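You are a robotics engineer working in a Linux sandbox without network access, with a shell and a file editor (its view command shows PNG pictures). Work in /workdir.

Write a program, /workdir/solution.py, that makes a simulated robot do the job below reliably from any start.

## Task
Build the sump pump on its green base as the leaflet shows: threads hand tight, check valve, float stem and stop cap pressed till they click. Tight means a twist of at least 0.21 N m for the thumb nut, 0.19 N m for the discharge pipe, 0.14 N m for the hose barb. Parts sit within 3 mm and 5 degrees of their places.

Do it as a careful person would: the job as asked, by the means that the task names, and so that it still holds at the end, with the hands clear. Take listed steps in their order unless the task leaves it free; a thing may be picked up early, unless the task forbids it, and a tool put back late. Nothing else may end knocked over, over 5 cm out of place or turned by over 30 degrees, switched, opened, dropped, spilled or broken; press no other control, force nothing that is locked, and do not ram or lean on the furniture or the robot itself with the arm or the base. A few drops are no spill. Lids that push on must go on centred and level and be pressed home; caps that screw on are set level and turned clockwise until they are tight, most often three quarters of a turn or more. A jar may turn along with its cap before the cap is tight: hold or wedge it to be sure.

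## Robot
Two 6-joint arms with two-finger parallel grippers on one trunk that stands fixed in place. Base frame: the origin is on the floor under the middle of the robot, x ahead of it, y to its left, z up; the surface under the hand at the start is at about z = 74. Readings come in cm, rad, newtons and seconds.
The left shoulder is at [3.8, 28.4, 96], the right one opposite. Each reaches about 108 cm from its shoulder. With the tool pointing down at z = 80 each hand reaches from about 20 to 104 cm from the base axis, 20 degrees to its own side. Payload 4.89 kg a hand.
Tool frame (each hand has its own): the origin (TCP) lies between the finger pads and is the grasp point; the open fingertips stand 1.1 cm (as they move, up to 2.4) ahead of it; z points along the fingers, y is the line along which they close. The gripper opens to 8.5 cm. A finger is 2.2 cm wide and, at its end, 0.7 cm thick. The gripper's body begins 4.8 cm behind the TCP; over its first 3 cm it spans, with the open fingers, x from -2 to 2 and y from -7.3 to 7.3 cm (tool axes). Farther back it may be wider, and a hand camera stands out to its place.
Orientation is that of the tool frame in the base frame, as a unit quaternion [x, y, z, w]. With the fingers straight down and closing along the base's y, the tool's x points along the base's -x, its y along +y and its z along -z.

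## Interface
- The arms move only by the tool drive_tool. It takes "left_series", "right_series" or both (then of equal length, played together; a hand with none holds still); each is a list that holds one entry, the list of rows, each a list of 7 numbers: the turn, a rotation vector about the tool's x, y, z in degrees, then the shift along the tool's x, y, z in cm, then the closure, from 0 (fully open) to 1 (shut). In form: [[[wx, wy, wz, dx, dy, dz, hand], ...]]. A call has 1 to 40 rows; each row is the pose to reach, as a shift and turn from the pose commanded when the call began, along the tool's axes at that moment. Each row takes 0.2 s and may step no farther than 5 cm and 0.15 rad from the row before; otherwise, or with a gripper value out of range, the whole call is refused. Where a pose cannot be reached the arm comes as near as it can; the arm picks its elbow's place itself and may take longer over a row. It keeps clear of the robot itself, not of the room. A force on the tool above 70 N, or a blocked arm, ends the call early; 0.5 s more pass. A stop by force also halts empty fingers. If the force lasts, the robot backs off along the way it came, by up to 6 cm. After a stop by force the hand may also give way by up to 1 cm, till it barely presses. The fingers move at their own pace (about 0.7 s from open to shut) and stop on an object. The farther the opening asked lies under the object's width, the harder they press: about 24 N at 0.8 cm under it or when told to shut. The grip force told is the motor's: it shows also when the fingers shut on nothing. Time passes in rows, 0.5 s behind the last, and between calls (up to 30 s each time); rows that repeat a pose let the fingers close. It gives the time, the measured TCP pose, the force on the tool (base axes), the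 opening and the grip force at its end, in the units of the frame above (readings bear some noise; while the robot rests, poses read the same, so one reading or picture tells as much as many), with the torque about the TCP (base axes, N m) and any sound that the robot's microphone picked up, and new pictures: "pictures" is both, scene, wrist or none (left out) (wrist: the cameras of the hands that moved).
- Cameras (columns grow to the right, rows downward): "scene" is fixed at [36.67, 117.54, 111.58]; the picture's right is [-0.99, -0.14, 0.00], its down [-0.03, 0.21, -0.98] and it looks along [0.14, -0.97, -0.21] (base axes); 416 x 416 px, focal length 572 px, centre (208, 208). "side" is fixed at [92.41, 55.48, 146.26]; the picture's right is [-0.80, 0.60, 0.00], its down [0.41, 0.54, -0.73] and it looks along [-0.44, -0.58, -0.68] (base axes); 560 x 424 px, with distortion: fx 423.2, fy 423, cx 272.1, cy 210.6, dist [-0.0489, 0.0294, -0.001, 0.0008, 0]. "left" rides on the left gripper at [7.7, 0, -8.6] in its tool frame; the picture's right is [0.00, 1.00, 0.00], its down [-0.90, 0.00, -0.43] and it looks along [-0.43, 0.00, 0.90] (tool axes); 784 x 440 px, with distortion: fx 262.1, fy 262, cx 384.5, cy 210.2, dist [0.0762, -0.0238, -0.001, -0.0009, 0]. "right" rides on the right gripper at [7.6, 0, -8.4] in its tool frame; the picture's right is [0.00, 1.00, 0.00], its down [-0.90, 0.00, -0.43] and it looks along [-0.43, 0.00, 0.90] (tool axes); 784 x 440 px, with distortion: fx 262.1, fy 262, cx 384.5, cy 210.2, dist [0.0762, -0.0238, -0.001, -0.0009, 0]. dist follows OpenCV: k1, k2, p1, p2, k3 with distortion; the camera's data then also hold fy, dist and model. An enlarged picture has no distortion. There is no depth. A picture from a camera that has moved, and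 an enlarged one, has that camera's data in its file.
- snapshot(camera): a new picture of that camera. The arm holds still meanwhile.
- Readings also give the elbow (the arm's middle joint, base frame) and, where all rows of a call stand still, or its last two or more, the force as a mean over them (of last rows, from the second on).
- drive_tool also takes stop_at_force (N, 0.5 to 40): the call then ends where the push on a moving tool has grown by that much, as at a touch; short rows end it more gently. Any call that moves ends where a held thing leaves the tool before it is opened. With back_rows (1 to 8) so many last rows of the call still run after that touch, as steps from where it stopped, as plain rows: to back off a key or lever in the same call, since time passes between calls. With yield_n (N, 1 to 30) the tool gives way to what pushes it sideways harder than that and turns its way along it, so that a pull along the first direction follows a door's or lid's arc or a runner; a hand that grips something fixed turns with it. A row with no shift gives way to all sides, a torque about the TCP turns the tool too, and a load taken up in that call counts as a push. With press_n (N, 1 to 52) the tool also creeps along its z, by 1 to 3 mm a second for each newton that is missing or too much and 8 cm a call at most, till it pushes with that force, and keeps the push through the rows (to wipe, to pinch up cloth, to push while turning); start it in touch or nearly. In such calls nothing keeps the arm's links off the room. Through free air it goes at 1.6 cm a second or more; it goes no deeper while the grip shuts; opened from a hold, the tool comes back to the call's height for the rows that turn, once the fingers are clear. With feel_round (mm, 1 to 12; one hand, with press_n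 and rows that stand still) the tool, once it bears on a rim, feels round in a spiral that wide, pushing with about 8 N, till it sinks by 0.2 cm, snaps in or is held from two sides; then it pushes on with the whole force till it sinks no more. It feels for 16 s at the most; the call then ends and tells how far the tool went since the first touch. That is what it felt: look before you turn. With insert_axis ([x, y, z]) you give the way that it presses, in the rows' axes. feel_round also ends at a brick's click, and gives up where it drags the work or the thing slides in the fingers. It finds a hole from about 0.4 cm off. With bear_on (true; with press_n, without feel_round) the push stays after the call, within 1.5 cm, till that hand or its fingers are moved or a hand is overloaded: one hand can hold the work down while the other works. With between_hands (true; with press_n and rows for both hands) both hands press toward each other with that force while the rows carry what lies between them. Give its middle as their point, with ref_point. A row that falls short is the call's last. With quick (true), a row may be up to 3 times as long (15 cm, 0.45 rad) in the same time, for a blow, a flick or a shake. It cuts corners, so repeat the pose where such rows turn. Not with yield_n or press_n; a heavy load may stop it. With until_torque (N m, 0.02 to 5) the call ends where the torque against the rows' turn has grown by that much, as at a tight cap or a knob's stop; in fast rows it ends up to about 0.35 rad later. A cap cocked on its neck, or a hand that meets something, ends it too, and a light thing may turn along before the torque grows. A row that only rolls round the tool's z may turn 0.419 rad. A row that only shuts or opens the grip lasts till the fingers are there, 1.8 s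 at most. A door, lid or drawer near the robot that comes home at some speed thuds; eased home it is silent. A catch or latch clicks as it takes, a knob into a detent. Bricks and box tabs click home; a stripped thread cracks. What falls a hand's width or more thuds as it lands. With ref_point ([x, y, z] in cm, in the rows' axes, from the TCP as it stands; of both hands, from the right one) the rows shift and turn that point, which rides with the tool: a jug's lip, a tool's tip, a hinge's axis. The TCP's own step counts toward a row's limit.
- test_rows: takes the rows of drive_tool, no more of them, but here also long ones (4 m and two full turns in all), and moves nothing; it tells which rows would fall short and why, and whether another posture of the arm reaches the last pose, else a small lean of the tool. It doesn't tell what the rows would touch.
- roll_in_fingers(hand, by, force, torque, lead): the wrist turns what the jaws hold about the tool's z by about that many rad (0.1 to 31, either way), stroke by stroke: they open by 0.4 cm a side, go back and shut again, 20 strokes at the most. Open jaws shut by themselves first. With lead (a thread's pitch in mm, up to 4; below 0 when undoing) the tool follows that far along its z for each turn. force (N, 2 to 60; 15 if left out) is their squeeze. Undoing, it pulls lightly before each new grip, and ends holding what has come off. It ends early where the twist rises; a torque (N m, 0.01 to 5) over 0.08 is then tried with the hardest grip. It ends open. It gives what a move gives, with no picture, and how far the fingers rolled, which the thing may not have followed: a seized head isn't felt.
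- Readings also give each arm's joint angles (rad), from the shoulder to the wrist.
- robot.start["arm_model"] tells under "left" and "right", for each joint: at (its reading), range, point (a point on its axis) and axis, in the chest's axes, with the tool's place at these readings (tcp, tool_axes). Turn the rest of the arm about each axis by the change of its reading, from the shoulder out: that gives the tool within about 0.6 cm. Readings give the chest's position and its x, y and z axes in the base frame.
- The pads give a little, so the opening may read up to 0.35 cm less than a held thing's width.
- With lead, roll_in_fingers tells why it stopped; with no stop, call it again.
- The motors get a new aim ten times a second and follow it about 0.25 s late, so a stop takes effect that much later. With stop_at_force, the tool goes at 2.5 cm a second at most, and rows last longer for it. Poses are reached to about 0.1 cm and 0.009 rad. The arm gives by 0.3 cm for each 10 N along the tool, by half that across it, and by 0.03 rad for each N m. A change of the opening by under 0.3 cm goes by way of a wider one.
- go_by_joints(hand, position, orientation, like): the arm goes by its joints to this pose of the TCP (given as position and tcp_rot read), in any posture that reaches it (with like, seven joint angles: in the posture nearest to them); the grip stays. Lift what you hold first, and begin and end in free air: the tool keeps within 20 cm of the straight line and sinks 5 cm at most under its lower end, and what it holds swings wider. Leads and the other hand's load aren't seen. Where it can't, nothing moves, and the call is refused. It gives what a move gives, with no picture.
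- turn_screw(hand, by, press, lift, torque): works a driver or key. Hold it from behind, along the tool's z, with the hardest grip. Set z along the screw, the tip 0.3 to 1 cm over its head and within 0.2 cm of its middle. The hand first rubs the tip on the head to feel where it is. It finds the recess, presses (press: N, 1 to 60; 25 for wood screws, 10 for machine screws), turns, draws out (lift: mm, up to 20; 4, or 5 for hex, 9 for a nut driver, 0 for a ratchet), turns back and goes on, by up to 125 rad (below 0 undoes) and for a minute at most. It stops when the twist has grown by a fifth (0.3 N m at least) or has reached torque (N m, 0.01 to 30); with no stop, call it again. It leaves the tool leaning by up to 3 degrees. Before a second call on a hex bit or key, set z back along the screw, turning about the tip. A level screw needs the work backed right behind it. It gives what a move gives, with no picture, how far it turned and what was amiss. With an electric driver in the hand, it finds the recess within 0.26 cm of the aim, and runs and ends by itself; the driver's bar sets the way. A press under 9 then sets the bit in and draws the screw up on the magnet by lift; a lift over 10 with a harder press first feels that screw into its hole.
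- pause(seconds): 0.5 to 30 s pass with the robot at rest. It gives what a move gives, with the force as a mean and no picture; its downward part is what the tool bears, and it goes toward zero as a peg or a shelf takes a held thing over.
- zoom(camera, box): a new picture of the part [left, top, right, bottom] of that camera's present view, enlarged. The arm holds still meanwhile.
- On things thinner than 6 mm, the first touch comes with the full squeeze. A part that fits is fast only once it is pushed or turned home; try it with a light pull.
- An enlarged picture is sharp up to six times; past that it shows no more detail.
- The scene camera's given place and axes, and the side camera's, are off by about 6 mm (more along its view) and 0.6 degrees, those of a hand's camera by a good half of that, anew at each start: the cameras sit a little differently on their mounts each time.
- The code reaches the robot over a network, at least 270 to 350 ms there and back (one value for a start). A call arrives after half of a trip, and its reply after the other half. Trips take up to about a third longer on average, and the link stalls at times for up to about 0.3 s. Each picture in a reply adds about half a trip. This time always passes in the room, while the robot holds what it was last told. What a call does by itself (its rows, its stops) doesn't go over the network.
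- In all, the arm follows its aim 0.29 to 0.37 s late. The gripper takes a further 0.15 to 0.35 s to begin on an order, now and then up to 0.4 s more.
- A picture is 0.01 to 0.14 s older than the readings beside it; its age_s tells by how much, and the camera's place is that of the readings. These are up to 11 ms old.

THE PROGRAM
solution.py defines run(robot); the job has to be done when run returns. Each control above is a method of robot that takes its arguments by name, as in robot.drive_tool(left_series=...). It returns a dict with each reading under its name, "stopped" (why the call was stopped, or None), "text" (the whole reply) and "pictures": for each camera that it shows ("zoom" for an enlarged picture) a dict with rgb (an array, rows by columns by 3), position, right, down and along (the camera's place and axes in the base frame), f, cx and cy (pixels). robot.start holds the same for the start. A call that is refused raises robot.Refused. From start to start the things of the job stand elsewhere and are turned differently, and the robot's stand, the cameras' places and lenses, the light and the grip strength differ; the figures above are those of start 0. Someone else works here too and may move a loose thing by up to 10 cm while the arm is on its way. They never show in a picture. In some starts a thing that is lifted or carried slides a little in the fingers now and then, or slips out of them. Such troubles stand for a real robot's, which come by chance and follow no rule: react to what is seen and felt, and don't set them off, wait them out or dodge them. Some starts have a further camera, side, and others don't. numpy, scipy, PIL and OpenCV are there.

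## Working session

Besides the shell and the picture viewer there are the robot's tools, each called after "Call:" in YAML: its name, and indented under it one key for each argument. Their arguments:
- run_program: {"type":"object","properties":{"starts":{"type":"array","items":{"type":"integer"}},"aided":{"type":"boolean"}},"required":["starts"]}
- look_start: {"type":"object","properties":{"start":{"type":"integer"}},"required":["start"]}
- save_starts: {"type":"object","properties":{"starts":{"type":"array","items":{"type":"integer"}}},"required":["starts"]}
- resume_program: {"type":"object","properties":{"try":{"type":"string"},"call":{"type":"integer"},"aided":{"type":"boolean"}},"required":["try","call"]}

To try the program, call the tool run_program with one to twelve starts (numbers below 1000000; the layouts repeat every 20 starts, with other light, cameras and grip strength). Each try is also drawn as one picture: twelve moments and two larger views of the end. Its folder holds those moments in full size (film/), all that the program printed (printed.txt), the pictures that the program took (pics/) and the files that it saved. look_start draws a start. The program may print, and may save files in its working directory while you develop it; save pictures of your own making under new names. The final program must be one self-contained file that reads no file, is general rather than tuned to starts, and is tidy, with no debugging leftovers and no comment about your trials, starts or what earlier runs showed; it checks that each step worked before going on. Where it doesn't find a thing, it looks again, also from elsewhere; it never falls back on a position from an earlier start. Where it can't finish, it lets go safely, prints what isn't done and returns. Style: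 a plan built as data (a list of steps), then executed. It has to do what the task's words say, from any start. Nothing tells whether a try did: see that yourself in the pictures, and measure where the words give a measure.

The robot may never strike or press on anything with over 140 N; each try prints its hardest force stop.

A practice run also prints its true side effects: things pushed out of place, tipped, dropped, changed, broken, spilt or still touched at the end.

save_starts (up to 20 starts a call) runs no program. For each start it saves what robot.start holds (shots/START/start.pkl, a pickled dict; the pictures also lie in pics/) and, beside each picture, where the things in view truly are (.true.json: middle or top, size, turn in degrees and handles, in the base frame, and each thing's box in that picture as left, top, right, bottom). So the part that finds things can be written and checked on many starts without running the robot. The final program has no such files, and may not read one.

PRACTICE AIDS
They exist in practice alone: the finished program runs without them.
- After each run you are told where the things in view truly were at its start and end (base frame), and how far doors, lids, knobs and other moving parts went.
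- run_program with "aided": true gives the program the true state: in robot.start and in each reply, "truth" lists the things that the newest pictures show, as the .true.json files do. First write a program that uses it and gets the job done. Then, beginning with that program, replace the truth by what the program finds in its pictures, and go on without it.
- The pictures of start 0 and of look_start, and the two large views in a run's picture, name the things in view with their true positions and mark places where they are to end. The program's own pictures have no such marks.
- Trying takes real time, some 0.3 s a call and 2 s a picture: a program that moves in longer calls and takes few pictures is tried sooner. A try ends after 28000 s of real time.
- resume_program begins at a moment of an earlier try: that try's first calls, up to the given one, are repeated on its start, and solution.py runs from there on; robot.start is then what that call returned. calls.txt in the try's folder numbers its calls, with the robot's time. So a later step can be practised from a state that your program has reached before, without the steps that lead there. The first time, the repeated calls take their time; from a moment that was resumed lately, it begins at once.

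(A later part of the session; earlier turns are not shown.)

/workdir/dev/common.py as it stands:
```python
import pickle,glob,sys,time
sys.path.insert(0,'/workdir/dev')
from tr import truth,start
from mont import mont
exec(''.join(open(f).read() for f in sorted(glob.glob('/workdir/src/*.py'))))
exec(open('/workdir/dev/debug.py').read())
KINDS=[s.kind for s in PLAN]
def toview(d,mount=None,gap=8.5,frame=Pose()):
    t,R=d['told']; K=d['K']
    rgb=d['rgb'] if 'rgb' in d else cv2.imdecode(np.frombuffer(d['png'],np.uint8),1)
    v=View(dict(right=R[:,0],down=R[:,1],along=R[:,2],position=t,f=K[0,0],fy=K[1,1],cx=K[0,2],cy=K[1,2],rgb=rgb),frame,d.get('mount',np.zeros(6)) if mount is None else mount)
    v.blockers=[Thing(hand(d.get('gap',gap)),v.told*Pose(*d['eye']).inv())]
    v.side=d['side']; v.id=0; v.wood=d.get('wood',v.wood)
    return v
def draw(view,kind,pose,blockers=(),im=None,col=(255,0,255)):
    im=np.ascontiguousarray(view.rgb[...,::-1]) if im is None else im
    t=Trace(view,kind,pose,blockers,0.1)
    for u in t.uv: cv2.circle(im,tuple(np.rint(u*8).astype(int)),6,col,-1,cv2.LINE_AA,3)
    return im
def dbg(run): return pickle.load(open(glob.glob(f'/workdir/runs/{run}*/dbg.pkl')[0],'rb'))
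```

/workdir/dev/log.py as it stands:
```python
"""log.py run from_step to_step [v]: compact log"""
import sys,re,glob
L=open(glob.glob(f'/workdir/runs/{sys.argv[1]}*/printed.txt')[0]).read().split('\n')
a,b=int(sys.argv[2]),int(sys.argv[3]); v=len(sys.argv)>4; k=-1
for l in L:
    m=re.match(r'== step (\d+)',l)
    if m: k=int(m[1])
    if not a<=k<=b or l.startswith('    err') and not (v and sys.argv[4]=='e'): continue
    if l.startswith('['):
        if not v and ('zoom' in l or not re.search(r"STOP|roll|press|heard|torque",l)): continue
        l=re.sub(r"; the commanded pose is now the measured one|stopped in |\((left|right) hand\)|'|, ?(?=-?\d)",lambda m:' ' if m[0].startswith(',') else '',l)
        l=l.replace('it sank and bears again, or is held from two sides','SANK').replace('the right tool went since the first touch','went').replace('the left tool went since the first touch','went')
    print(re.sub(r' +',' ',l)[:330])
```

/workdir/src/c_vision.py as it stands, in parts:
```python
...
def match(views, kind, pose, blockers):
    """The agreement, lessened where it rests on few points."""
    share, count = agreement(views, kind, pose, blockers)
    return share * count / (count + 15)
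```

```bash
cd /workdir; python3 dev/log.py 023_start33 16 17 | grep -v " stray " | head -70 | cut -c1-220; echo ......; python3 dev/log.py 023_start32 16 19 | grep -v " stray " | grep -E "seat|over|lowered|felt|inspect|Trouble|==|pressed" | cut -c1-200
```

```text
== step 16 float stem after call 502, real 2180
 choose right 0.12 click (0.0, 9.8, 1.4) 0 take 15.0 leave 60.0 slants 0.0 0.0 slack 26.6 17.2 room 2.5 2.5
 look float stem 0.82 0.82 [ 0.07 -0. 0. ]
 look float stem 0.88 0.88 [0.01 0.03 0. ]
 look float stem 0.81 0.85 [-0.07 -0.01 0. ]
 held [ 0.06 0.02 -0.04]
 in hand [0.78 0.68] moved [ 0.09 0.02 -0.52 0.33]
 seat 0.73 112 [0.04 0. 0. ]
 over [ 0.01 -0.01 2.55]
[515] t=1249.5 drive r 13 {stop_at_force: 8} p=[62.56 5.35 88.24] F=[-0.7 -0.6 0.8] M=[-0.04 0.11 -0.02] gap=1.17/38.0 STOP row 13 : force; ROW [heard: snap] (13.9s)
 lowered [-0.06 -0.09 0.03]
 inspect 0.87 [-0.14 -0.15 0.17] 0.61
== step 17 float spacer after call 519, real 2242
 choose right 0.32 set (0.0, 9.8, 3.4) 0 take -75.0 leave -60.0 slants 0.0 0.0 slack 25.1 18.6 room 2.5 2.5
 look float spacer 0.53 0.56 [-0.05 -0.01 0. ]
 look float spacer 0.79 0.79 [ 0.06 -0.04 0. ]
 look float spacer 0.29 0.85 [-0.05 -0.06 0. ]
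 held [0.04 0.02 0.06]
 in hand [0.94 0.82] moved [ 0.1 0.01 -0.07 0.79]
 seat 0.82 153 [-0.27 0.37 0. ]
 over [-0.04 0.02 13.54]
[532] t=1284.5 drive r 38 {stop_at_force: 8} p=[62.25 5.65 94.73] F=[0.0 0.4 1.0] M=[0.01 -0.02 -0.01] gap=2.2/38.2 STOP row 6 : force; ROW (5.8s)
 lowered [ 0.06 -0.02 13.06]
[533] t=1296.4 drive r 3 {press_n: 12, insert_axis: [0.0048542996675281815 0.00019676829790732625 0.9999881984588498], feel_round: 3} p=[62.57 5.23 86.68] F=[0.27 0.07 2.71] M=[0.02 -0.03 0.0] gap=2.2/37.9 [went: [0.35 -
 felt [ 0.41 -0.49 5.01]
 in hand [1.04 0.92] moved [ 0.09 0. -0.12 -0.32]
Trouble with the float spacer: the float spacer does not go into its place
 in hand [1.09 0.98] moved [ 0.09 -0.01 -0.09 0.06]
 choose right 0.32 set (0.0, 9.8, 3.4) 0 take -75.0 leave -60.0 slants 0.0 0.0 slack 25.2 18.6 room 2.5 2.5
 look float spacer 0.48 0.51 [0. 0.02 0. ]
 look float spacer 0.76 0.76 [ 0.02 -0.08 0. ]
 look float spacer 0.28 0.78 [0.08 0. 0. ]
 held [ 0.1 -0.01 0.16]
 in hand [0.92 0.84] moved [ 0.1 0.04 -0.07 0.63]
 seat 0.85 150 [-0.25 0.4 0. ]
 over [-0.02 0.04 13.44]
[554] t=1340.8 drive r 37 {stop_at_force: 8} p=[62.27 5.69 94.8] F=[-1.0 -0.4 0.7] M=[0.01 0.02 -0.02] gap=2.22/37.7 STOP row 6 : force; ROW (7.6s)
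 lowered [ 0.02 0.06 13. ]
[555] t=1355.5 drive r 3 {press_n: 12, insert_axis: [0.00947350205360662 -0.005427214230413515 0.9999403972760271], feel_round: 3} p=[62.52 5.12 86.79] F=[0.5 -0.11 3.51] M=[-0.04 0.01 0.03] gap=2.22/37.6 [went: [0.27 -0
 felt [ 0.34 -0.54 4.99]
 in hand [0.98 0.89] moved [ 0.14 0.01 -0.12 0.96]
Trouble with the float spacer: the float spacer does not go into its place
 in hand [0.96 0.93] moved [ 0.12 0.01 -0.1 0.83]
[561] t=1370.5 drive r 10 {stop_at_force: 4} p=[71.27 -24.67 78.36] F=[-0.1 0.3 0.3] M=[-0.02 -0.02 -0.02] gap=2.22/37.5 STOP row 10 : force; ROW (3.6s)
 choose right 0.32 set (0.0, 9.8, 3.4) 0 take -75.0 leave -60.0 slants 0.0 0.0 slack 25.1 18.6 room 2.5 2.5
 look float spacer 0.48 0.52 [-0.08 0.13 0. ]
 look float spacer 0.74 0.74 [ 0.03 -0.06 0. ]
 look float spacer 0.29 0.82 [-0.05 -0.03 0. ]
 held [-0.04 0.02 -0.04]
 in hand [0.91 0.84] moved [ 0.16 -0. -0.1 1.55]
 seat 0.83 152 [-0.23 0.35 0. ]
 over [ 0. 0.01 13.49]
[577] t=1402.2 drive r 37 {stop_at_force: 8} p=[62.21 5.65 94.6] F=[0.6 -0.2 0.6] M=[-0.04 -0.01 -0.02] gap=2.21/37.9 STOP row 6 : force; ROW (4.9s)
 lowered [ 0.01 -0.01 13.01]
[578] t=1414.1 drive r 3 {press_n: 12, insert_axis: [-0.0030626889025660033 0.001849789212826574 0.9999935990877907], feel_round: 3} p=[62.55 5.29 86.62] F=[0.26 0.01 2.76] M=[-0.02 -0.01 0.01] gap=2.21/37.5 [went: [0.37
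 felt [ 0.4 -0.43 5.03]
 in hand [1.04 0.93] moved [ 0.11 0.02 -0.13 0.18]
Trouble with the float spacer: the float spacer does not go into its place
 in hand [0.96 0.95] moved [ 0.11 -0. -0.09 0.77]
[584] t=1428.5 drive r 10 {stop_at_force: 4} p=[71.2 -24.77 78.21] F=[0.3 -0.1 1.1] M=[-0.01 0.02 0.0] gap=2.21/37.4 STOP row 10 : force; ROW (2.5s)
 choose right 0.32 set (0.0, 9.8, 3.4) 0 take -75.0 leave -60.0 slants 0.0 0.0 slack 25.2 18.6 room 2.5 2.5
 look float spacer 0.51 0.55 [-0.07 -0.13 0. ]
 look float spacer 0.77 0.77 [ 0.06 -0.08 0. ]
 look float spacer 0.29 0.86 [-0. -0.05 0. ]
 held [-0.01 0.04 -0.03]
 in hand [0.92 0.87] moved [ 0.08 0. -0.05 0.69]
 seat 0.85 151 [-0.23 0.39 0. ]
 over [-0.03 -0. 13.43]
[599] t=1458.8 drive r 38 {stop_at_force: 8} p=[62.17 5.74 94.64] F=[-0.2 -0.6 1.2] M=[0.01 0.0 -0.01] gap=2.16/37.8 STOP row 6 : force; ROW (3.8s)
 lowered [-0.04 0.05 13.02]
......
== step 16 float stem after call 479, real 2077
 seat 0.75 118 [-0. -0.01 0. ]
 over [-0.05 0.01 2.52]
 lowered [-0.06 -0.1 0.12]
 inspect 0.88 [-0.05 -0.04 0.14] 0.17
== step 17 float spacer after call 497, real 2131
 seat 0.91 148 [-0.07 0.21 0. ]
 over [ 0. 0.01 13.45]
 lowered [-0.09 0.07 12.99]
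 felt [ 0.03 -0.3 4.99]
Trouble with the float spacer: the float spacer does not go into its place
 seat 0.87 156 [-0.08 0.27 0. ]
 over [ 0.01 -0.04 13.56]
 lowered [ 0. -0.02 12.84]
 felt [ 0.04 -0.25 4.9 ]
Trouble with the float spacer: the float spacer does not go into its place
 seat 0.89 148 [-0.08 0.25 0. ]
 over [-0.02 0.04 13.52]
 lowered [-0.01 0.07 13.01]
 felt [ 0.1 -0.26 5. ]
Trouble with the float spacer: the float spacer does not go into its place
 seat 0.89 152 [-0.08 0.22 0. ]
 over [-0.04 -0.05 13.52]
 lowered [ 0.09 -0.09 12.82]
 felt [ 0.12 -0.32 4.87]
Trouble with the float spacer: the float spacer does not go into its place
 seat 0.9 146 [-0.11 0.27 0. ]
 over [-0.01 0.02 13.46]
 lowered [ 0.11 -0.09 12.87]
 felt [ 0.07 -0.31 4.98]
Trouble with the float spacer: the float spacer does not go into its place
 seat 0.88 156 [0.01 0.08 0. ]
 over [-0. -0.07 13.51]
 lowered [-0.02 -0.02 4.5 ]
 inspect 0.88 [-0.15 -0.3 0.68] 0.14
 inspect 0.78 [-0.1 -0.14 0.09] 0.75
== step 18 float after call 630, real 2762
 seat 0.78 45 [-0.01 0. 0. ]
 over [-0.06 -0.01 10.5 ]
 lowered [-0.04 0.05 0.24]
 inspect 0.89 [-0.07 -0. 0.01] 0.11
== step 19 stop cap after call 651, real 2831
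 seat 0.87 78 [0.05 0.02 0. ]
 over [-0.06 -0.06 1.63]
 lowered [0.02 0.04 0.03]
 pressed [ 0.1 0.04 -0.09]
 inspect 0.85 [-0.03 0.04 0.03] 0.2
== end after call 672, real 2890
```

```bash
cd /workdir; python3 dev/log.py 023_start45 16 18 v | grep -v " stray " | head -90 | cut -c1-220; cat dev/show.py
```

```text
== step 16 float stem after call 460, real 2112
 choose right 0.14 click (0.0, 9.8, 1.4) 0 take 30.0 leave 60.0 slants 0.0 0.0 slack 29.5 13.9 room 2.5 2.5
[461] t=1150.3 drive r 16 p=[63.86 -22.39 97.08] F=[0.1 -0.1 1.2] M=[0.02 0.01 0.0] gap=2.55/0.0 (3.3s)
[462] zoom v101 (1.8s)
 look float stem 0.83 0.83 [0.01 0.1 0. ]
[463] t=1152.6 drive r 3 p=[63.82 -22.38 94.39] F=[0.6 0.5 -0.2] M=[-0.02 -0.02 0.0] gap=2.55/0.0 (1.2s)
[464] zoom v102 (1.5s)
 look float stem 0.88 0.88 [0.03 0.02 0. ]
[465] t=1157.5 drive r 16 {stop_at_force: 5} p=[63.86 -22.19 87.75] F=[1.0 0.1 0.3] M=[0.0 0.01 0.01] gap=2.55/0.1 (3.2s)
[466] t=1158.8 drive r 2 {stop_at_force: 5} p=[63.85 -22.19 87.55] F=[0.4 0.0 0.4] M=[-0.02 -0.03 -0.01] gap=2.55/0.1 (1.9s)
[467] t=1160.9 drive r 2 p=[63.85 -22.19 87.56] F=[-0.14 0.08 -0.07] M=[-0.05 0.01 0.0] gap=1.17/42.3 (1.8s)
[468] zoom v103 (1.6s)
 look float stem 0.73 0.88 [ 0.02 -0. 0. ]
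 held [-0. -0.03 -0.05]
[469] t=1170.9 drive r 40 p=[57.58 15.2 92.37] F=[0.2 0.0 0.0] M=[-0.01 0.0 -0.01] gap=1.17/42.8 (10.8s)
[470] zoom v104 (1.7s)
 in hand [0.93 0.9 ] moved [ 0.17 0. -0.47 0.42]
 seat 0.63 116 [-0.02 -0.02 0. ]
[471] t=1173.7 drive r 5 p=[57.65 15.22 90.81] F=[-0.3 0.0 -0.9] M=[0.02 -0.01 0.04] gap=1.17/42.7 (2.6s)
[472] t=1175.1 drive r 2 p=[57.53 15.23 90.78] F=[-0.1 -0.4 -0.4] M=[0.01 0.0 0.01] gap=1.17/42.7 (1.5s)
[473] t=1176.5 drive r 2 p=[57.55 15.21 90.68] F=[-0.6 -0.1 -0.7] M=[-0.01 -0.04 -0.01] gap=1.17/43.3 (1.5s)
[474] t=1177.9 drive r 2 p=[57.53 15.29 90.71] F=[0.5 -0.2 0.0] M=[-0.01 0.0 -0.02] gap=1.17/42.8 (1.7s)
 over [0.02 0.07 2.53]
[475] t=1181.5 drive r 13 {stop_at_force: 8} p=[57.51 15.28 88.19] F=[-1.3 2.0 4.5] M=[0.01 0.07 0.03] gap=1.17/42.4 [heard: snap] (9.1s)
 lowered [0. 0.06 0.01]
[476] t=1183.5 drive r 2 p=[57.5 15.29 88.18] F=[0.24 0.27 0.33] M=[-0.02 -0.03 0.0] gap=2.05/0.0 (4.6s)
[477] t=1185.3 drive r 4 p=[57.46 15.17 89.32] F=[0.2 0.6 -0.2] M=[-0.02 -0.02 0.02] gap=2.05/0.0 (1.4s)
[478] t=1187.4 drive r 5 p=[57.48 15.26 95.78] F=[1.0 0.3 -0.2] M=[0.02 0.02 -0.01] gap=2.05/0.1 (1.5s)
[479] zoom v105 (1.4s)
 inspect 0.85 [-0.05 -0.07 0.15] 0.18
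== step 17 float spacer after call 479, real 2168
 choose right 0.31 set (0.0, 9.8, 3.4) 0 take 30.0 leave 60.0 slants 0.0 0.0 slack 24.9 15.2 room 2.5 2.14
[480] t=1191.6 drive r 10 p=[67.04 -13.43 97.92] F=[-0.2 0.0 0.2] M=[-0.01 0.04 -0.05] gap=3.51/0.0 (2.7s)
[481] zoom v106 (1.4s)
 look float spacer 0.62 0.62 [-0.1 0.12 0. ]
[482] t=1194.9 drive r 8 p=[66.95 -13.11 81.82] F=[-0.3 -0.1 -0.1] M=[0.04 -0.01 0.0] gap=3.51/0.2 (2.1s)
[483] zoom v107 (1.3s)
 look float spacer 0.77 0.77 [0.07 0. 0. ]
[484] t=1198.4 drive r 9 {stop_at_force: 5} p=[67.06 -13.09 78.56] F=[-0.2 -0.4 0.3] M=[0.04 0.01 0.01] gap=3.51/0.0 (2.3s)
[485] t=1199.9 drive r 2 {stop_at_force: 5} p=[67.16 -13.04 78.2] F=[-0.8 -0.4 -0.6] M=[0.0 -0.01 -0.02] gap=3.51/0.1 (0.9s)
[486] t=1201.9 drive r 2 p=[67.16 -13.05 78.19] F=[0.24 0.0 0.16] M=[0.01 -0.01 0.01] gap=2.14/42.7 (2.3s)
[487] zoom v108 (1.5s)
 look float spacer 0.34 0.76 [ 0.06 -0.02 0. ]
 held [-0.15 0. 0.01]
[488] t=1209.6 drive r 26 p=[57.54 15.23 96.67] F=[0.1 0.4 0.2] M=[-0.04 0.0 -0.01] gap=2.09/43.0 (10.4s)
[489] zoom v109 (1.6s)
 in hand [0.62 0.86] moved [ 0.01 -0.01 -0.17 0.15]
 seat 0.75 151 [-0.02 0.01 0. ]
[490] t=1212.4 drive r 5 p=[57.54 15.23 94.89] F=[-0.1 -0.3 0.0] M=[0.0 0.0 -0.01] gap=2.09/42.8 (3.0s)
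[491] t=1213.8 drive r 2 p=[57.53 15.24 94.88] F=[0.7 0.1 0.8] M=[0.02 -0.02 0.0] gap=2.09/42.8 (1.8s)
[492] t=1215.2 drive r 2 p=[57.45 15.22 94.9] F=[0.1 0.7 0.3] M=[0.02 -0.01 -0.03] gap=2.09/42.6 (1.6s)
 over [ 0.02 0.01 13.48]
[493] t=1224.0 drive r 38 {stop_at_force: 8} p=[57.48 15.18 85.97] F=[0.6 2.4 1.3] M=[0.04 0.01 0.0] gap=2.09/42.9 (26.3s)
 lowered [ 0.05 -0.02 4.55]
[494] t=1225.8 drive r 2 p=[57.47 15.18 85.87] F=[-0.03 0.54 0.37] M=[-0.02 -0.01 -0.02] gap=3.02/0.1 (6.2s)
[495] t=1227.6 drive r 4 p=[57.46 15.19 87.43] F=[-0.2 -0.2 -0.8] M=[-0.03 0.0 0.0] gap=3.02/0.1 (2.2s)
[496] t=1229.2 drive r 3 p=[57.34 15.14 90.6] F=[0.2 -0.1 -0.5] M=[-0.04 0.01 -0.02] gap=3.02/0.0 (1.6s)
[497] zoom v110 (1.8s)
 inspect 0.86 [-0.14 -0.18 0.69] 0.56
[498] t=1234.4 drive r 17 p=[60.82 14.0 97.88] F=[-0.4 -0.4 0.3] M=[0.0 0.04 0.0] gap=8.52/0.0 (5.9s)
[499] zoom v111 (1.6s)
[500] t=1239.8 drive r 19 p=[54.89 13.18 96.51] F=[0.5 -0.3 0.2] M=[-0.02 0.0 0.01] gap=8.52/0.0 (4.7s)
[501] zoom v112 (1.5s)
[502] t=1245.2 drive r 19 p=[57.19 18.79 96.58] F=[-0.1 -1.1 0.8] M=[-0.03 0.0 0.05] gap=8.52/0.1 (6.3s)
[503] zoom v113 (1.9s)
 inspect 0.71 [ 0.03 -0.01 0.04] 1.11
== step 18 float after call 503, real 2264
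 choose right 0.54 set (0.0, 9.8, 6.4) 0 take -90.0 leave -60.0 slants 0.0 0.0 slack 59.6 14.5 room 2.5 2.47
[504] t=1251.5 drive r 15 p=[36.16 -27.22 96.32] F=[0.5 -0.2 -0.6] M=[-0.01 -0.02 0.02] gap=6.71/0.1 (7.3s)
[505] zoom v114 (1.9s)
 look float 0.87 0.9 [0.04 0.05 0. ]
[506] t=1254.5 drive r 7 p=[36.09 -27.04 83.26] F=[0.2 0.1 -0.7] M=[-0.01 -0.01 0.01] gap=6.71/0.0 (3.9s)
[507] zoom v115 (1.5s)
 look float 0.91 0.91 [-0.03 -0.04 0. ]
[508] t=1258.2 drive r 10 {stop_at_force: 5} p=[36.21 -27.23 79.46] F=[-0.1 -0.1 0.6] M=[-0.06 0.0 0.0] gap=6.71/0.0 (2.8s)
[509] t=1259.6 drive r 2 {stop_at_force: 5} p=[36.14 -27.25 79.25] F=[-0.6 0.2 0.0] M=[0.02 0.01 0.02] gap=6.71/0.1 (1.6s)
[510] t=1261.6 drive r 2 p=[36.12 -27.26 79.16] F=[-0.1 -0.19 0.49] M=[0.02 -0.01 0.04] gap=5.39/42.7 (2.7s)
[511] zoom v116 (1.8s)
 look float 0.89 0.89 [-0.02 0.01 0. ]
 held [-0.06 -0.01 -0.13]
[512] t=1272.0 drive r 40 p=[54.99 15.93 97.54] F=[0.3 -0.4 0.2] M=[0.0 0.02 -0.01] gap=5.35/42.6 (15.6s)
[513] t=1273.6 drive r 3 p=[57.73 15.36 97.52] F=[-0.6 0.5 -0.1] M=[-0.01 -0.02 -0.02] gap=5.35/43.3 (4.0s)
[514] zoom v117 (2.3s)
 in hand [0.91 0.83] moved [ 0.06 -0.02 -0.05 0.34]
 seat 0.97 43 [-0.25 0.39 0. ]
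[515] t=1276.6 drive r 5 p=[57.48 15.75 96.04] F=[0.0 0.1 -0.1] M=[0.0 0.01 -0.01] gap=5.35/43.4 (3.7s)
[516] t=1278.0 drive r 2 p=[57.3 15.69 96.05] F=[0.0 -0.5 -0.5] M=[0.05 0.01 0.0] gap=5.35/42.5 (2.6s)
 over [-0.01 -0. 10.49]
[517] t=1282.6 drive r 40 {stop_at_force: 8} p=[57.43 15.43 91.94] F=[0.6 -3.3 -1.5] M=[0.04 0.05 0.03] gap=5.35/42.8 STOP row 18 : force; ROW (19.8s)
 lowered [ 0.14 -0.28 6.39]
"""show.py run ids(comma or a-b) [cols] [scale] [raw]"""
exec(open('/workdir/dev/common.py').read())
D=dbg(sys.argv[1]); ids=[]
for p in sys.argv[2].split(','):
    a=[int(x) for x in p.split('-')]; ids+=list(range(a[0],a[-1]+1))
ims=[]
for i in ids:
    if i>=len(D['views']): continue
    v=toview(D['views'][i]); im=np.ascontiguousarray(v.rgb[...,::-1]); n=0
    for j,name,p,bl in D['fits']:
        if j==i and 'raw' not in sys.argv:
            draw(v,kind_named(name),Pose(*p),[Thing(kind_named(b[0]),Pose(*b[1:])) for b in bl],im,[(255,0,255),(255,255,0),(0,0,255)][n%3]); n+=1
    im=np.ascontiguousarray(im[::-1,::-1][:,100:684]); cv2.putText(im,str(i),(5,25),0,0.8,(0,255,0),2); ims.append(im)
mont(ims,int(sys.argv[3]) if len(sys.argv)>3 else 3,flip=False,scale=float(sys.argv[4]) if len(sys.argv)>4 else 0.8)Traceback (most recent call last):
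  File "/workdir/dev/log.py", line 13, in <module>
    print(re.sub(r' +',' ',l)[:330])
    ~~~~~^^^^^^^^^^^^^^^^^^^^^^^^^^^
BrokenPipeError: [Errno 32] Broken pipe
```

```bash
cd /workdir; grep -n -B2 "seat 0.8" runs/023_start33/printed.txt | tail -32 | head -6;  python3 dev/log.py 023_start45 18 18 v | grep -v " stray " | sed -n 20,50p | cut -c1-220; python3 dev/show.py 023_start45 109,110,117,118,119,120 3 0.9
```

```text
--
1359-[574] zoom v136 (1.3s)
1360-    in hand [0.91 0.84] moved [ 0.16 -0.   -0.1   1.55]
1361:    seat 0.83 152 [-0.23  0.35  0.  ]
--
1412-[597] zoom v142 (1.3s)
[515] t=1276.6 drive r 5 p=[57.48 15.75 96.04] F=[0.0 0.1 -0.1] M=[0.0 0.01 -0.01] gap=5.35/43.4 (3.7s)
[516] t=1278.0 drive r 2 p=[57.3 15.69 96.05] F=[0.0 -0.5 -0.5] M=[0.05 0.01 0.0] gap=5.35/42.5 (2.6s)
 over [-0.01 -0. 10.49]
[517] t=1282.6 drive r 40 {stop_at_force: 8} p=[57.43 15.43 91.94] F=[0.6 -3.3 -1.5] M=[0.04 0.05 0.03] gap=5.35/42.8 STOP row 18 : force; ROW (19.8s)
 lowered [ 0.14 -0.28 6.39]
[518] t=1288.7 drive r 3 {press_n: 12, insert_axis: [-0.0010246692539760064 0.000605257985401872 0.9999992918575947], feel_round: 3} p=[57.44 15.33 85.59] F=[0.67 -1.73 3.09] M=[0.01 0.03 0.0] gap=5.35/43.1 STOP row 3 : 
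 felt [ 0.2 -0.37 0.04]
[519] t=1290.5 drive r 2 p=[57.44 15.33 85.6] F=[0.05 -0.37 0.27] M=[0.02 -0.01 0.0] gap=6.24/0.1 (9.1s)
[520] t=1292.3 drive r 4 p=[57.38 15.36 87.17] F=[0.7 -0.2 -1.1] M=[0.0 0.04 -0.04] gap=6.24/0.0 (4.8s)
[521] t=1293.9 drive r 3 p=[57.41 15.34 90.61] F=[0.2 0.3 -0.3] M=[-0.01 -0.02 -0.01] gap=6.24/0.1 (1.8s)
[522] zoom v118 (2.1s)
 inspect 0.42 [ 0.01 -0.2 1.23] 1.27
[523] t=1297.0 drive r 7 p=[56.91 19.15 97.57] F=[-1.0 -0.3 0.4] M=[0.01 0.0 0.02] gap=8.51/0.0 (4.0s)
[524] zoom v119 (1.9s)
[525] t=1302.5 drive r 19 p=[54.65 13.57 96.68] F=[-0.2 -0.9 -1.3] M=[0.01 0.0 -0.01] gap=8.51/0.1 (6.4s)
[526] zoom v120 (1.9s)
[527] t=1307.9 drive r 19 p=[60.5 14.45 96.66] F=[0.6 -0.1 0.2] M=[0.02 -0.05 -0.02] gap=8.51/0.1 (5.7s)
[528] zoom v121 (2.0s)
 inspect 0.91 [ 0.25 -0.42 0.02] 0.15
Trouble with the float: the float does not sit in its place
[529] t=1311.1 drive r 2 p=[60.51 14.45 96.67] F=[0.23 0.07 0.12] M=[0.01 0.02 0.01] gap=8.51/0.1 (3.9s)
[530] t=1312.5 drive r 2 p=[60.51 14.45 96.67] F=[0.01 -0.11 0.1] M=[0.0 0.03 0.02] gap=8.51/0.1 (1.9s)
[531] t=1318.3 drive r 24 p=[44.69 -51.78 109.85] F=[0.4 -1.1 -0.3] M=[-0.04 -0.01 -0.01] gap=8.51/0.1 (7.0s)
[532] t=1323.2 drive l 15 p=[60.32 14.56 109.84] F=[0.2 -0.2 0.1] M=[0.03 -0.01 -0.03] gap=8.52/0.1 (5.2s)
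[533] zoom v122 (1.6s)
 spots [(0.41, [57.0, 13.0, 76.0]), (0.36, [57.0, 13.0, 76.0]), (0.32, [58.0, 15.0, 76.0]), (0.26, [54.0, 14.0, 75.0])]
[534] t=1327.6 drive l 9 p=[59.11 15.58 96.68] F=[0.1 -0.6 -0.6] M=[0.02 0.01 0.0] gap=8.52/0.0 (3.2s)
[535] zoom v123 (2.4s)
[536] t=1333.0 drive l 19 p=[53.37 14.12 96.7] F=[-0.6 0.1 0.6] M=[-0.06 0.04 0.01] gap=8.52/0.1 (7.1s)
[537] zoom v124 (2.0s)
[538] t=1338.4 drive l 19 p=[57.55 9.83 96.68] F=[0.0 -1.7 0.2] M=[0.02 -0.03 0.0] gap=8.52/0.0 (6.9s)
```

View /tmp/a.png

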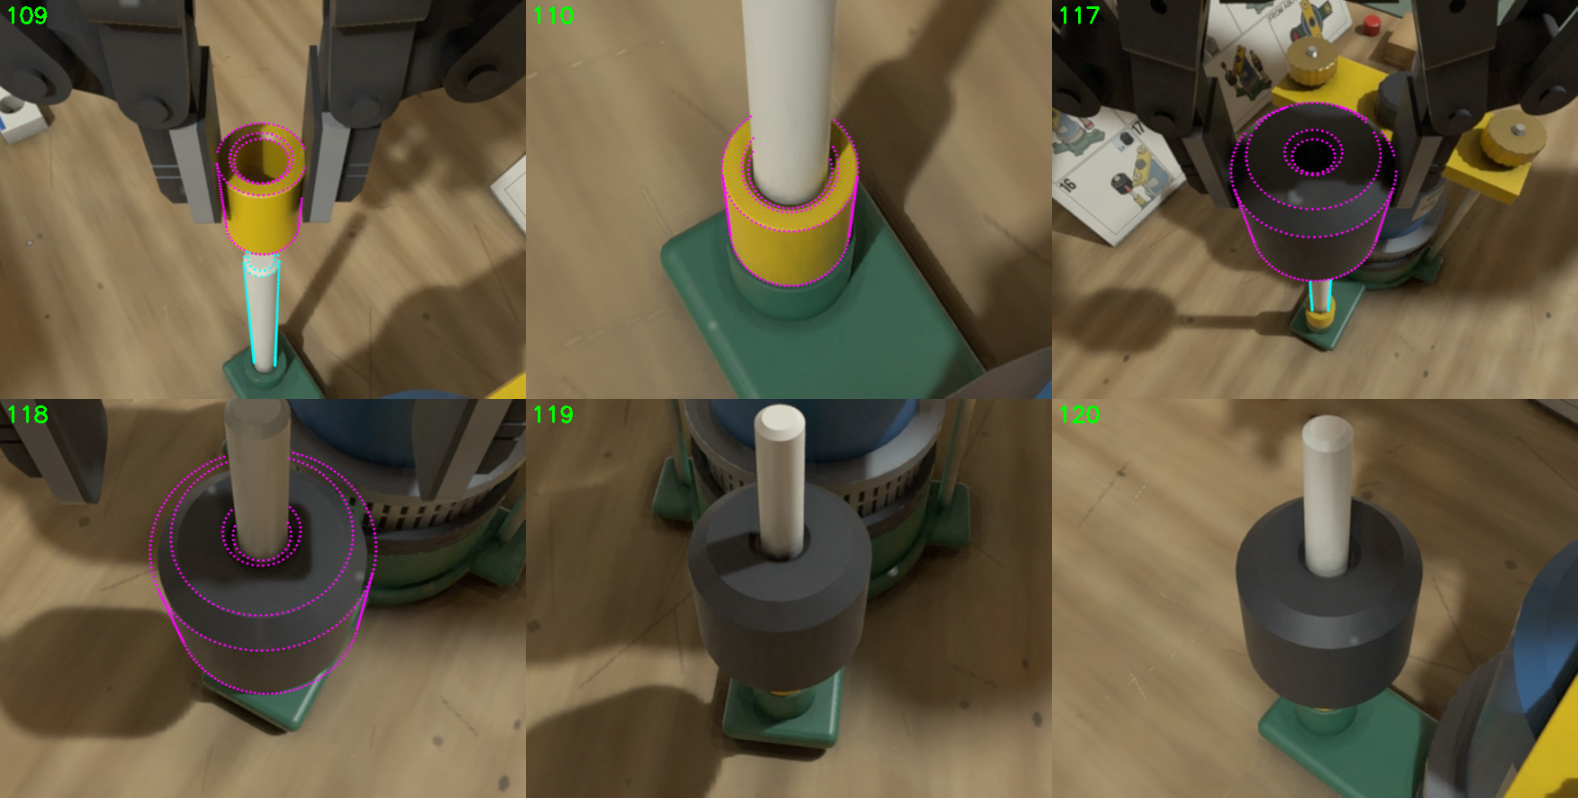

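```bash
cd /workdir; python3 - <<'EOF'
import glob,re,collections,numpy as np
T=collections.defaultdict(list)
for f in sorted(glob.glob('runs/02[013]_*/printed.txt')):
    k=None
    for l in open(f):
        m=re.match(r'== step (\d+) (\D+) after',l)
        if m: k=(int(m[1]),m[2])
        m=re.match(r' +seat ([\d.]+) (\d+) \[(.*)\]',l)
        if m: T[k].append([float(x) for x in m[3].split()][:2])
for k in sorted(T):
    a=np.array(T[k]); n=np.hypot(*a.T)
    print(k,len(a),'mean',a.mean(0).round(2),'median |d|',np.median(n).round(2),'top',np.sort(n)[-5:].round(2))
# inspect offsets
T=collections.defaultdict(list)
for f in sorted(glob.glob('runs/02[13]_*/printed.txt')):
    k=None
    for l in open(f):
        m=re.match(r'== step (\d+) (\D+) after',l)
        if m: k=(int(m[1]),m[2])
        m=re.match(r' +inspect ([\d.]+) \[(.*)\] ([\d.]+)',l)
        if m: T[k].append([float(m[1])]+[float(x) for x in m[2].split()])
for k in sorted(T):
    a=np.array(T[k]); print(k,len(a),'match',a[:,0].min(),'xy',np.hypot(a[:,1],a[:,2]).round(2),'z',a[:,3])
EOF
grep -c "felt" runs/02[13]_*/printed.txt; python3 dev/show.py 023_start33 136 1 1.5
```

```text
(0, 'thrust bush') 8 mean [ 0.01 -0.  ] median |d| 0.04 top [0.04 0.04 0.05 0.05 0.06]
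(1, 'impeller') 8 mean [-0.01  0.01] median |d| 0.03 top [0.02 0.03 0.03 0.04 0.04]
(2, 'inlet plate') 8 mean [-0.01  0.01] median |d| 0.04 top [0.03 0.04 0.05 0.05 0.07]
(3, 'intake screen') 8 mean [ 0.01 -0.02] median |d| 0.03 top [0.02 0.03 0.04 0.04 0.06]
(4, 'seal plate') 8 mean [-0.02  0.01] median |d| 0.03 top [0.02 0.03 0.04 0.06 0.06]
(5, 'shaft seal') 8 mean [ 0.01 -0.04] median |d| 0.07 top [0.06 0.08 0.08 0.08 0.09]
(6, 'pump motor') 8 mean [-0.02 -0.01] median |d| 0.03 top [0.02 0.03 0.04 0.04 0.06]
(8, 'pump yoke') 8 mean [-0.03 -0.  ] median |d| 0.03 top [0.02 0.04 0.05 0.06 0.07]
(9, 'thumb nut') 8 mean [0.03 0.03] median |d| 0.05 top [0.04 0.06 0.08 0.09 0.11]
(10, 'thumb nut') 8 mean [-0.01 -0.01] median |d| 0.05 top [0.05 0.05 0.06 0.07 0.08]
(12, 'discharge pipe') 8 mean [0.05 0.05] median |d| 0.08 top [0.08 0.09 0.1  0.11 0.13]
(13, 'check valve') 8 mean [-0.01 -0.03] median |d| 0.06 top [0.05 0.06 0.06 0.09 0.09]
(14, 'hose barb') 8 mean [0.04 0.05] median |d| 0.07 top [0.07 0.07 0.08 0.09 0.15]
(16, 'float stem') 8 mean [-0.03 -0.  ] median |d| 0.04 top [0.04 0.04 0.05 0.07 0.08]
(17, 'float spacer') 22 mean [-0.14  0.24] median |d| 0.29 top [0.45 0.46 0.47 0.47 0.48]
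(18, 'float') 7 mean [-0.08  0.07] median |d| 0.05 top [0.04 0.05 0.06 0.28 0.46]
(19, 'stop cap') 6 mean [-0.04 -0.02] median |d| 0.05 top [0.03 0.05 0.05 0.1  0.19]
(0, 'thrust bush') 6 match 0.89 xy [0.02 0.07 0.03 0.06 0.04 0.01] z [-0.1  -0.1  -0.07 -0.05 -0.02 -0.06]
(1, 'impeller') 6 match 0.77 xy [0.04 0.04 0.04 0.01 0.04 0.01] z [0.07 0.19 0.09 0.16 0.14 0.1 ]
(2, 'inlet plate') 6 match 0.74 xy [0.1  0.08 0.01 0.02 0.07 0.12] z [0.02 0.05 0.06 0.06 0.05 0.03]
(3, 'intake screen') 6 match 0.76 xy [0.12 0.13 0.13 0.04 0.09 0.06] z [0.04 0.1  0.09 0.06 0.08 0.04]
(4, 'seal plate') 6 match 0.8 xy [0.07 0.07 0.09 0.07 0.05 0.09] z [0.03 0.05 0.04 0.04 0.03 0.01]
(5, 'shaft seal') 6 match 0.7 xy [0.01 0.01 0.07 0.03 0.01 0.01] z [-0.24 -0.04  0.33  0.1  -0.19 -0.  ]
(6, 'pump motor') 6 match 0.71 xy [0.06 0.02 0.06 0.02 0.05 0.05] z [0.03 0.   0.04 0.01 0.03 0.04]
(8, 'pump yoke') 6 match 0.64 xy [0.   0.02 0.1  0.04 0.11 0.04] z [0.19 0.09 0.08 0.15 0.07 0.08]
(9, 'thumb nut') 6 match 0.79 xy [0.01 0.01 0.05 0.04 0.08 0.08] z [0.18 0.14 0.14 0.11 0.18 0.12]
(10, 'thumb nut') 6 match 0.79 xy [0.   0.01 0.02 0.02 0.01 0.02] z [-0.09  0.08 -0.03  0.04 -0.03  0.04]
(12, 'discharge pipe') 6 match 0.72 xy [0.09 0.04 0.03 0.12 0.1  0.08] z [0.15 0.07 0.11 0.15 0.06 0.14]
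(13, 'check valve') 6 match 0.81 xy [0.07 0.06 0.05 0.06 0.03 0.04] z [0.16 0.07 0.13 0.11 0.09 0.07]
(14, 'hose barb') 6 match 0.71 xy [0.1  0.05 0.06 0.04 0.03 0.02] z [0.24 0.25 0.2  0.22 0.2  0.2 ]
(16, 'float stem') 6 match 0.85 xy [0.12 0.04 0.06 0.21 0.08 0.09] z [0.2  0.09 0.14 0.17 0.12 0.15]
(17, 'float spacer') 10 match 0.71 xy [0.28 0.09 0.31 0.14 0.34 0.17 0.06 0.14 0.23 0.03] z [0.43 0.1  0.75 0.02 0.68 0.09 0.72 0.01 0.69 0.04]
(18, 'float') 6 match 0.42 xy [0.08 0.04 0.07 0.14 0.2  0.49] z [0.02 0.01 0.01 0.04 1.23 0.02]
(19, 'stop cap') 4 match 0.85 xy [0.11 0.05 0.05 0.01] z [ 0.11 -0.01  0.03  0.12]
runs/021_start25/printed.txt:2
runs/021_start27/printed.txt:0
runs/021_start40/printed.txt:2
runs/023_start28/printed.txt:2
runs/023_start31/printed.txt:0
runs/023_start32/printed.txt:5
runs/023_start33/printed.txt:10
runs/023_start44/printed.txt:0
runs/023_start45/printed.txt:1
```

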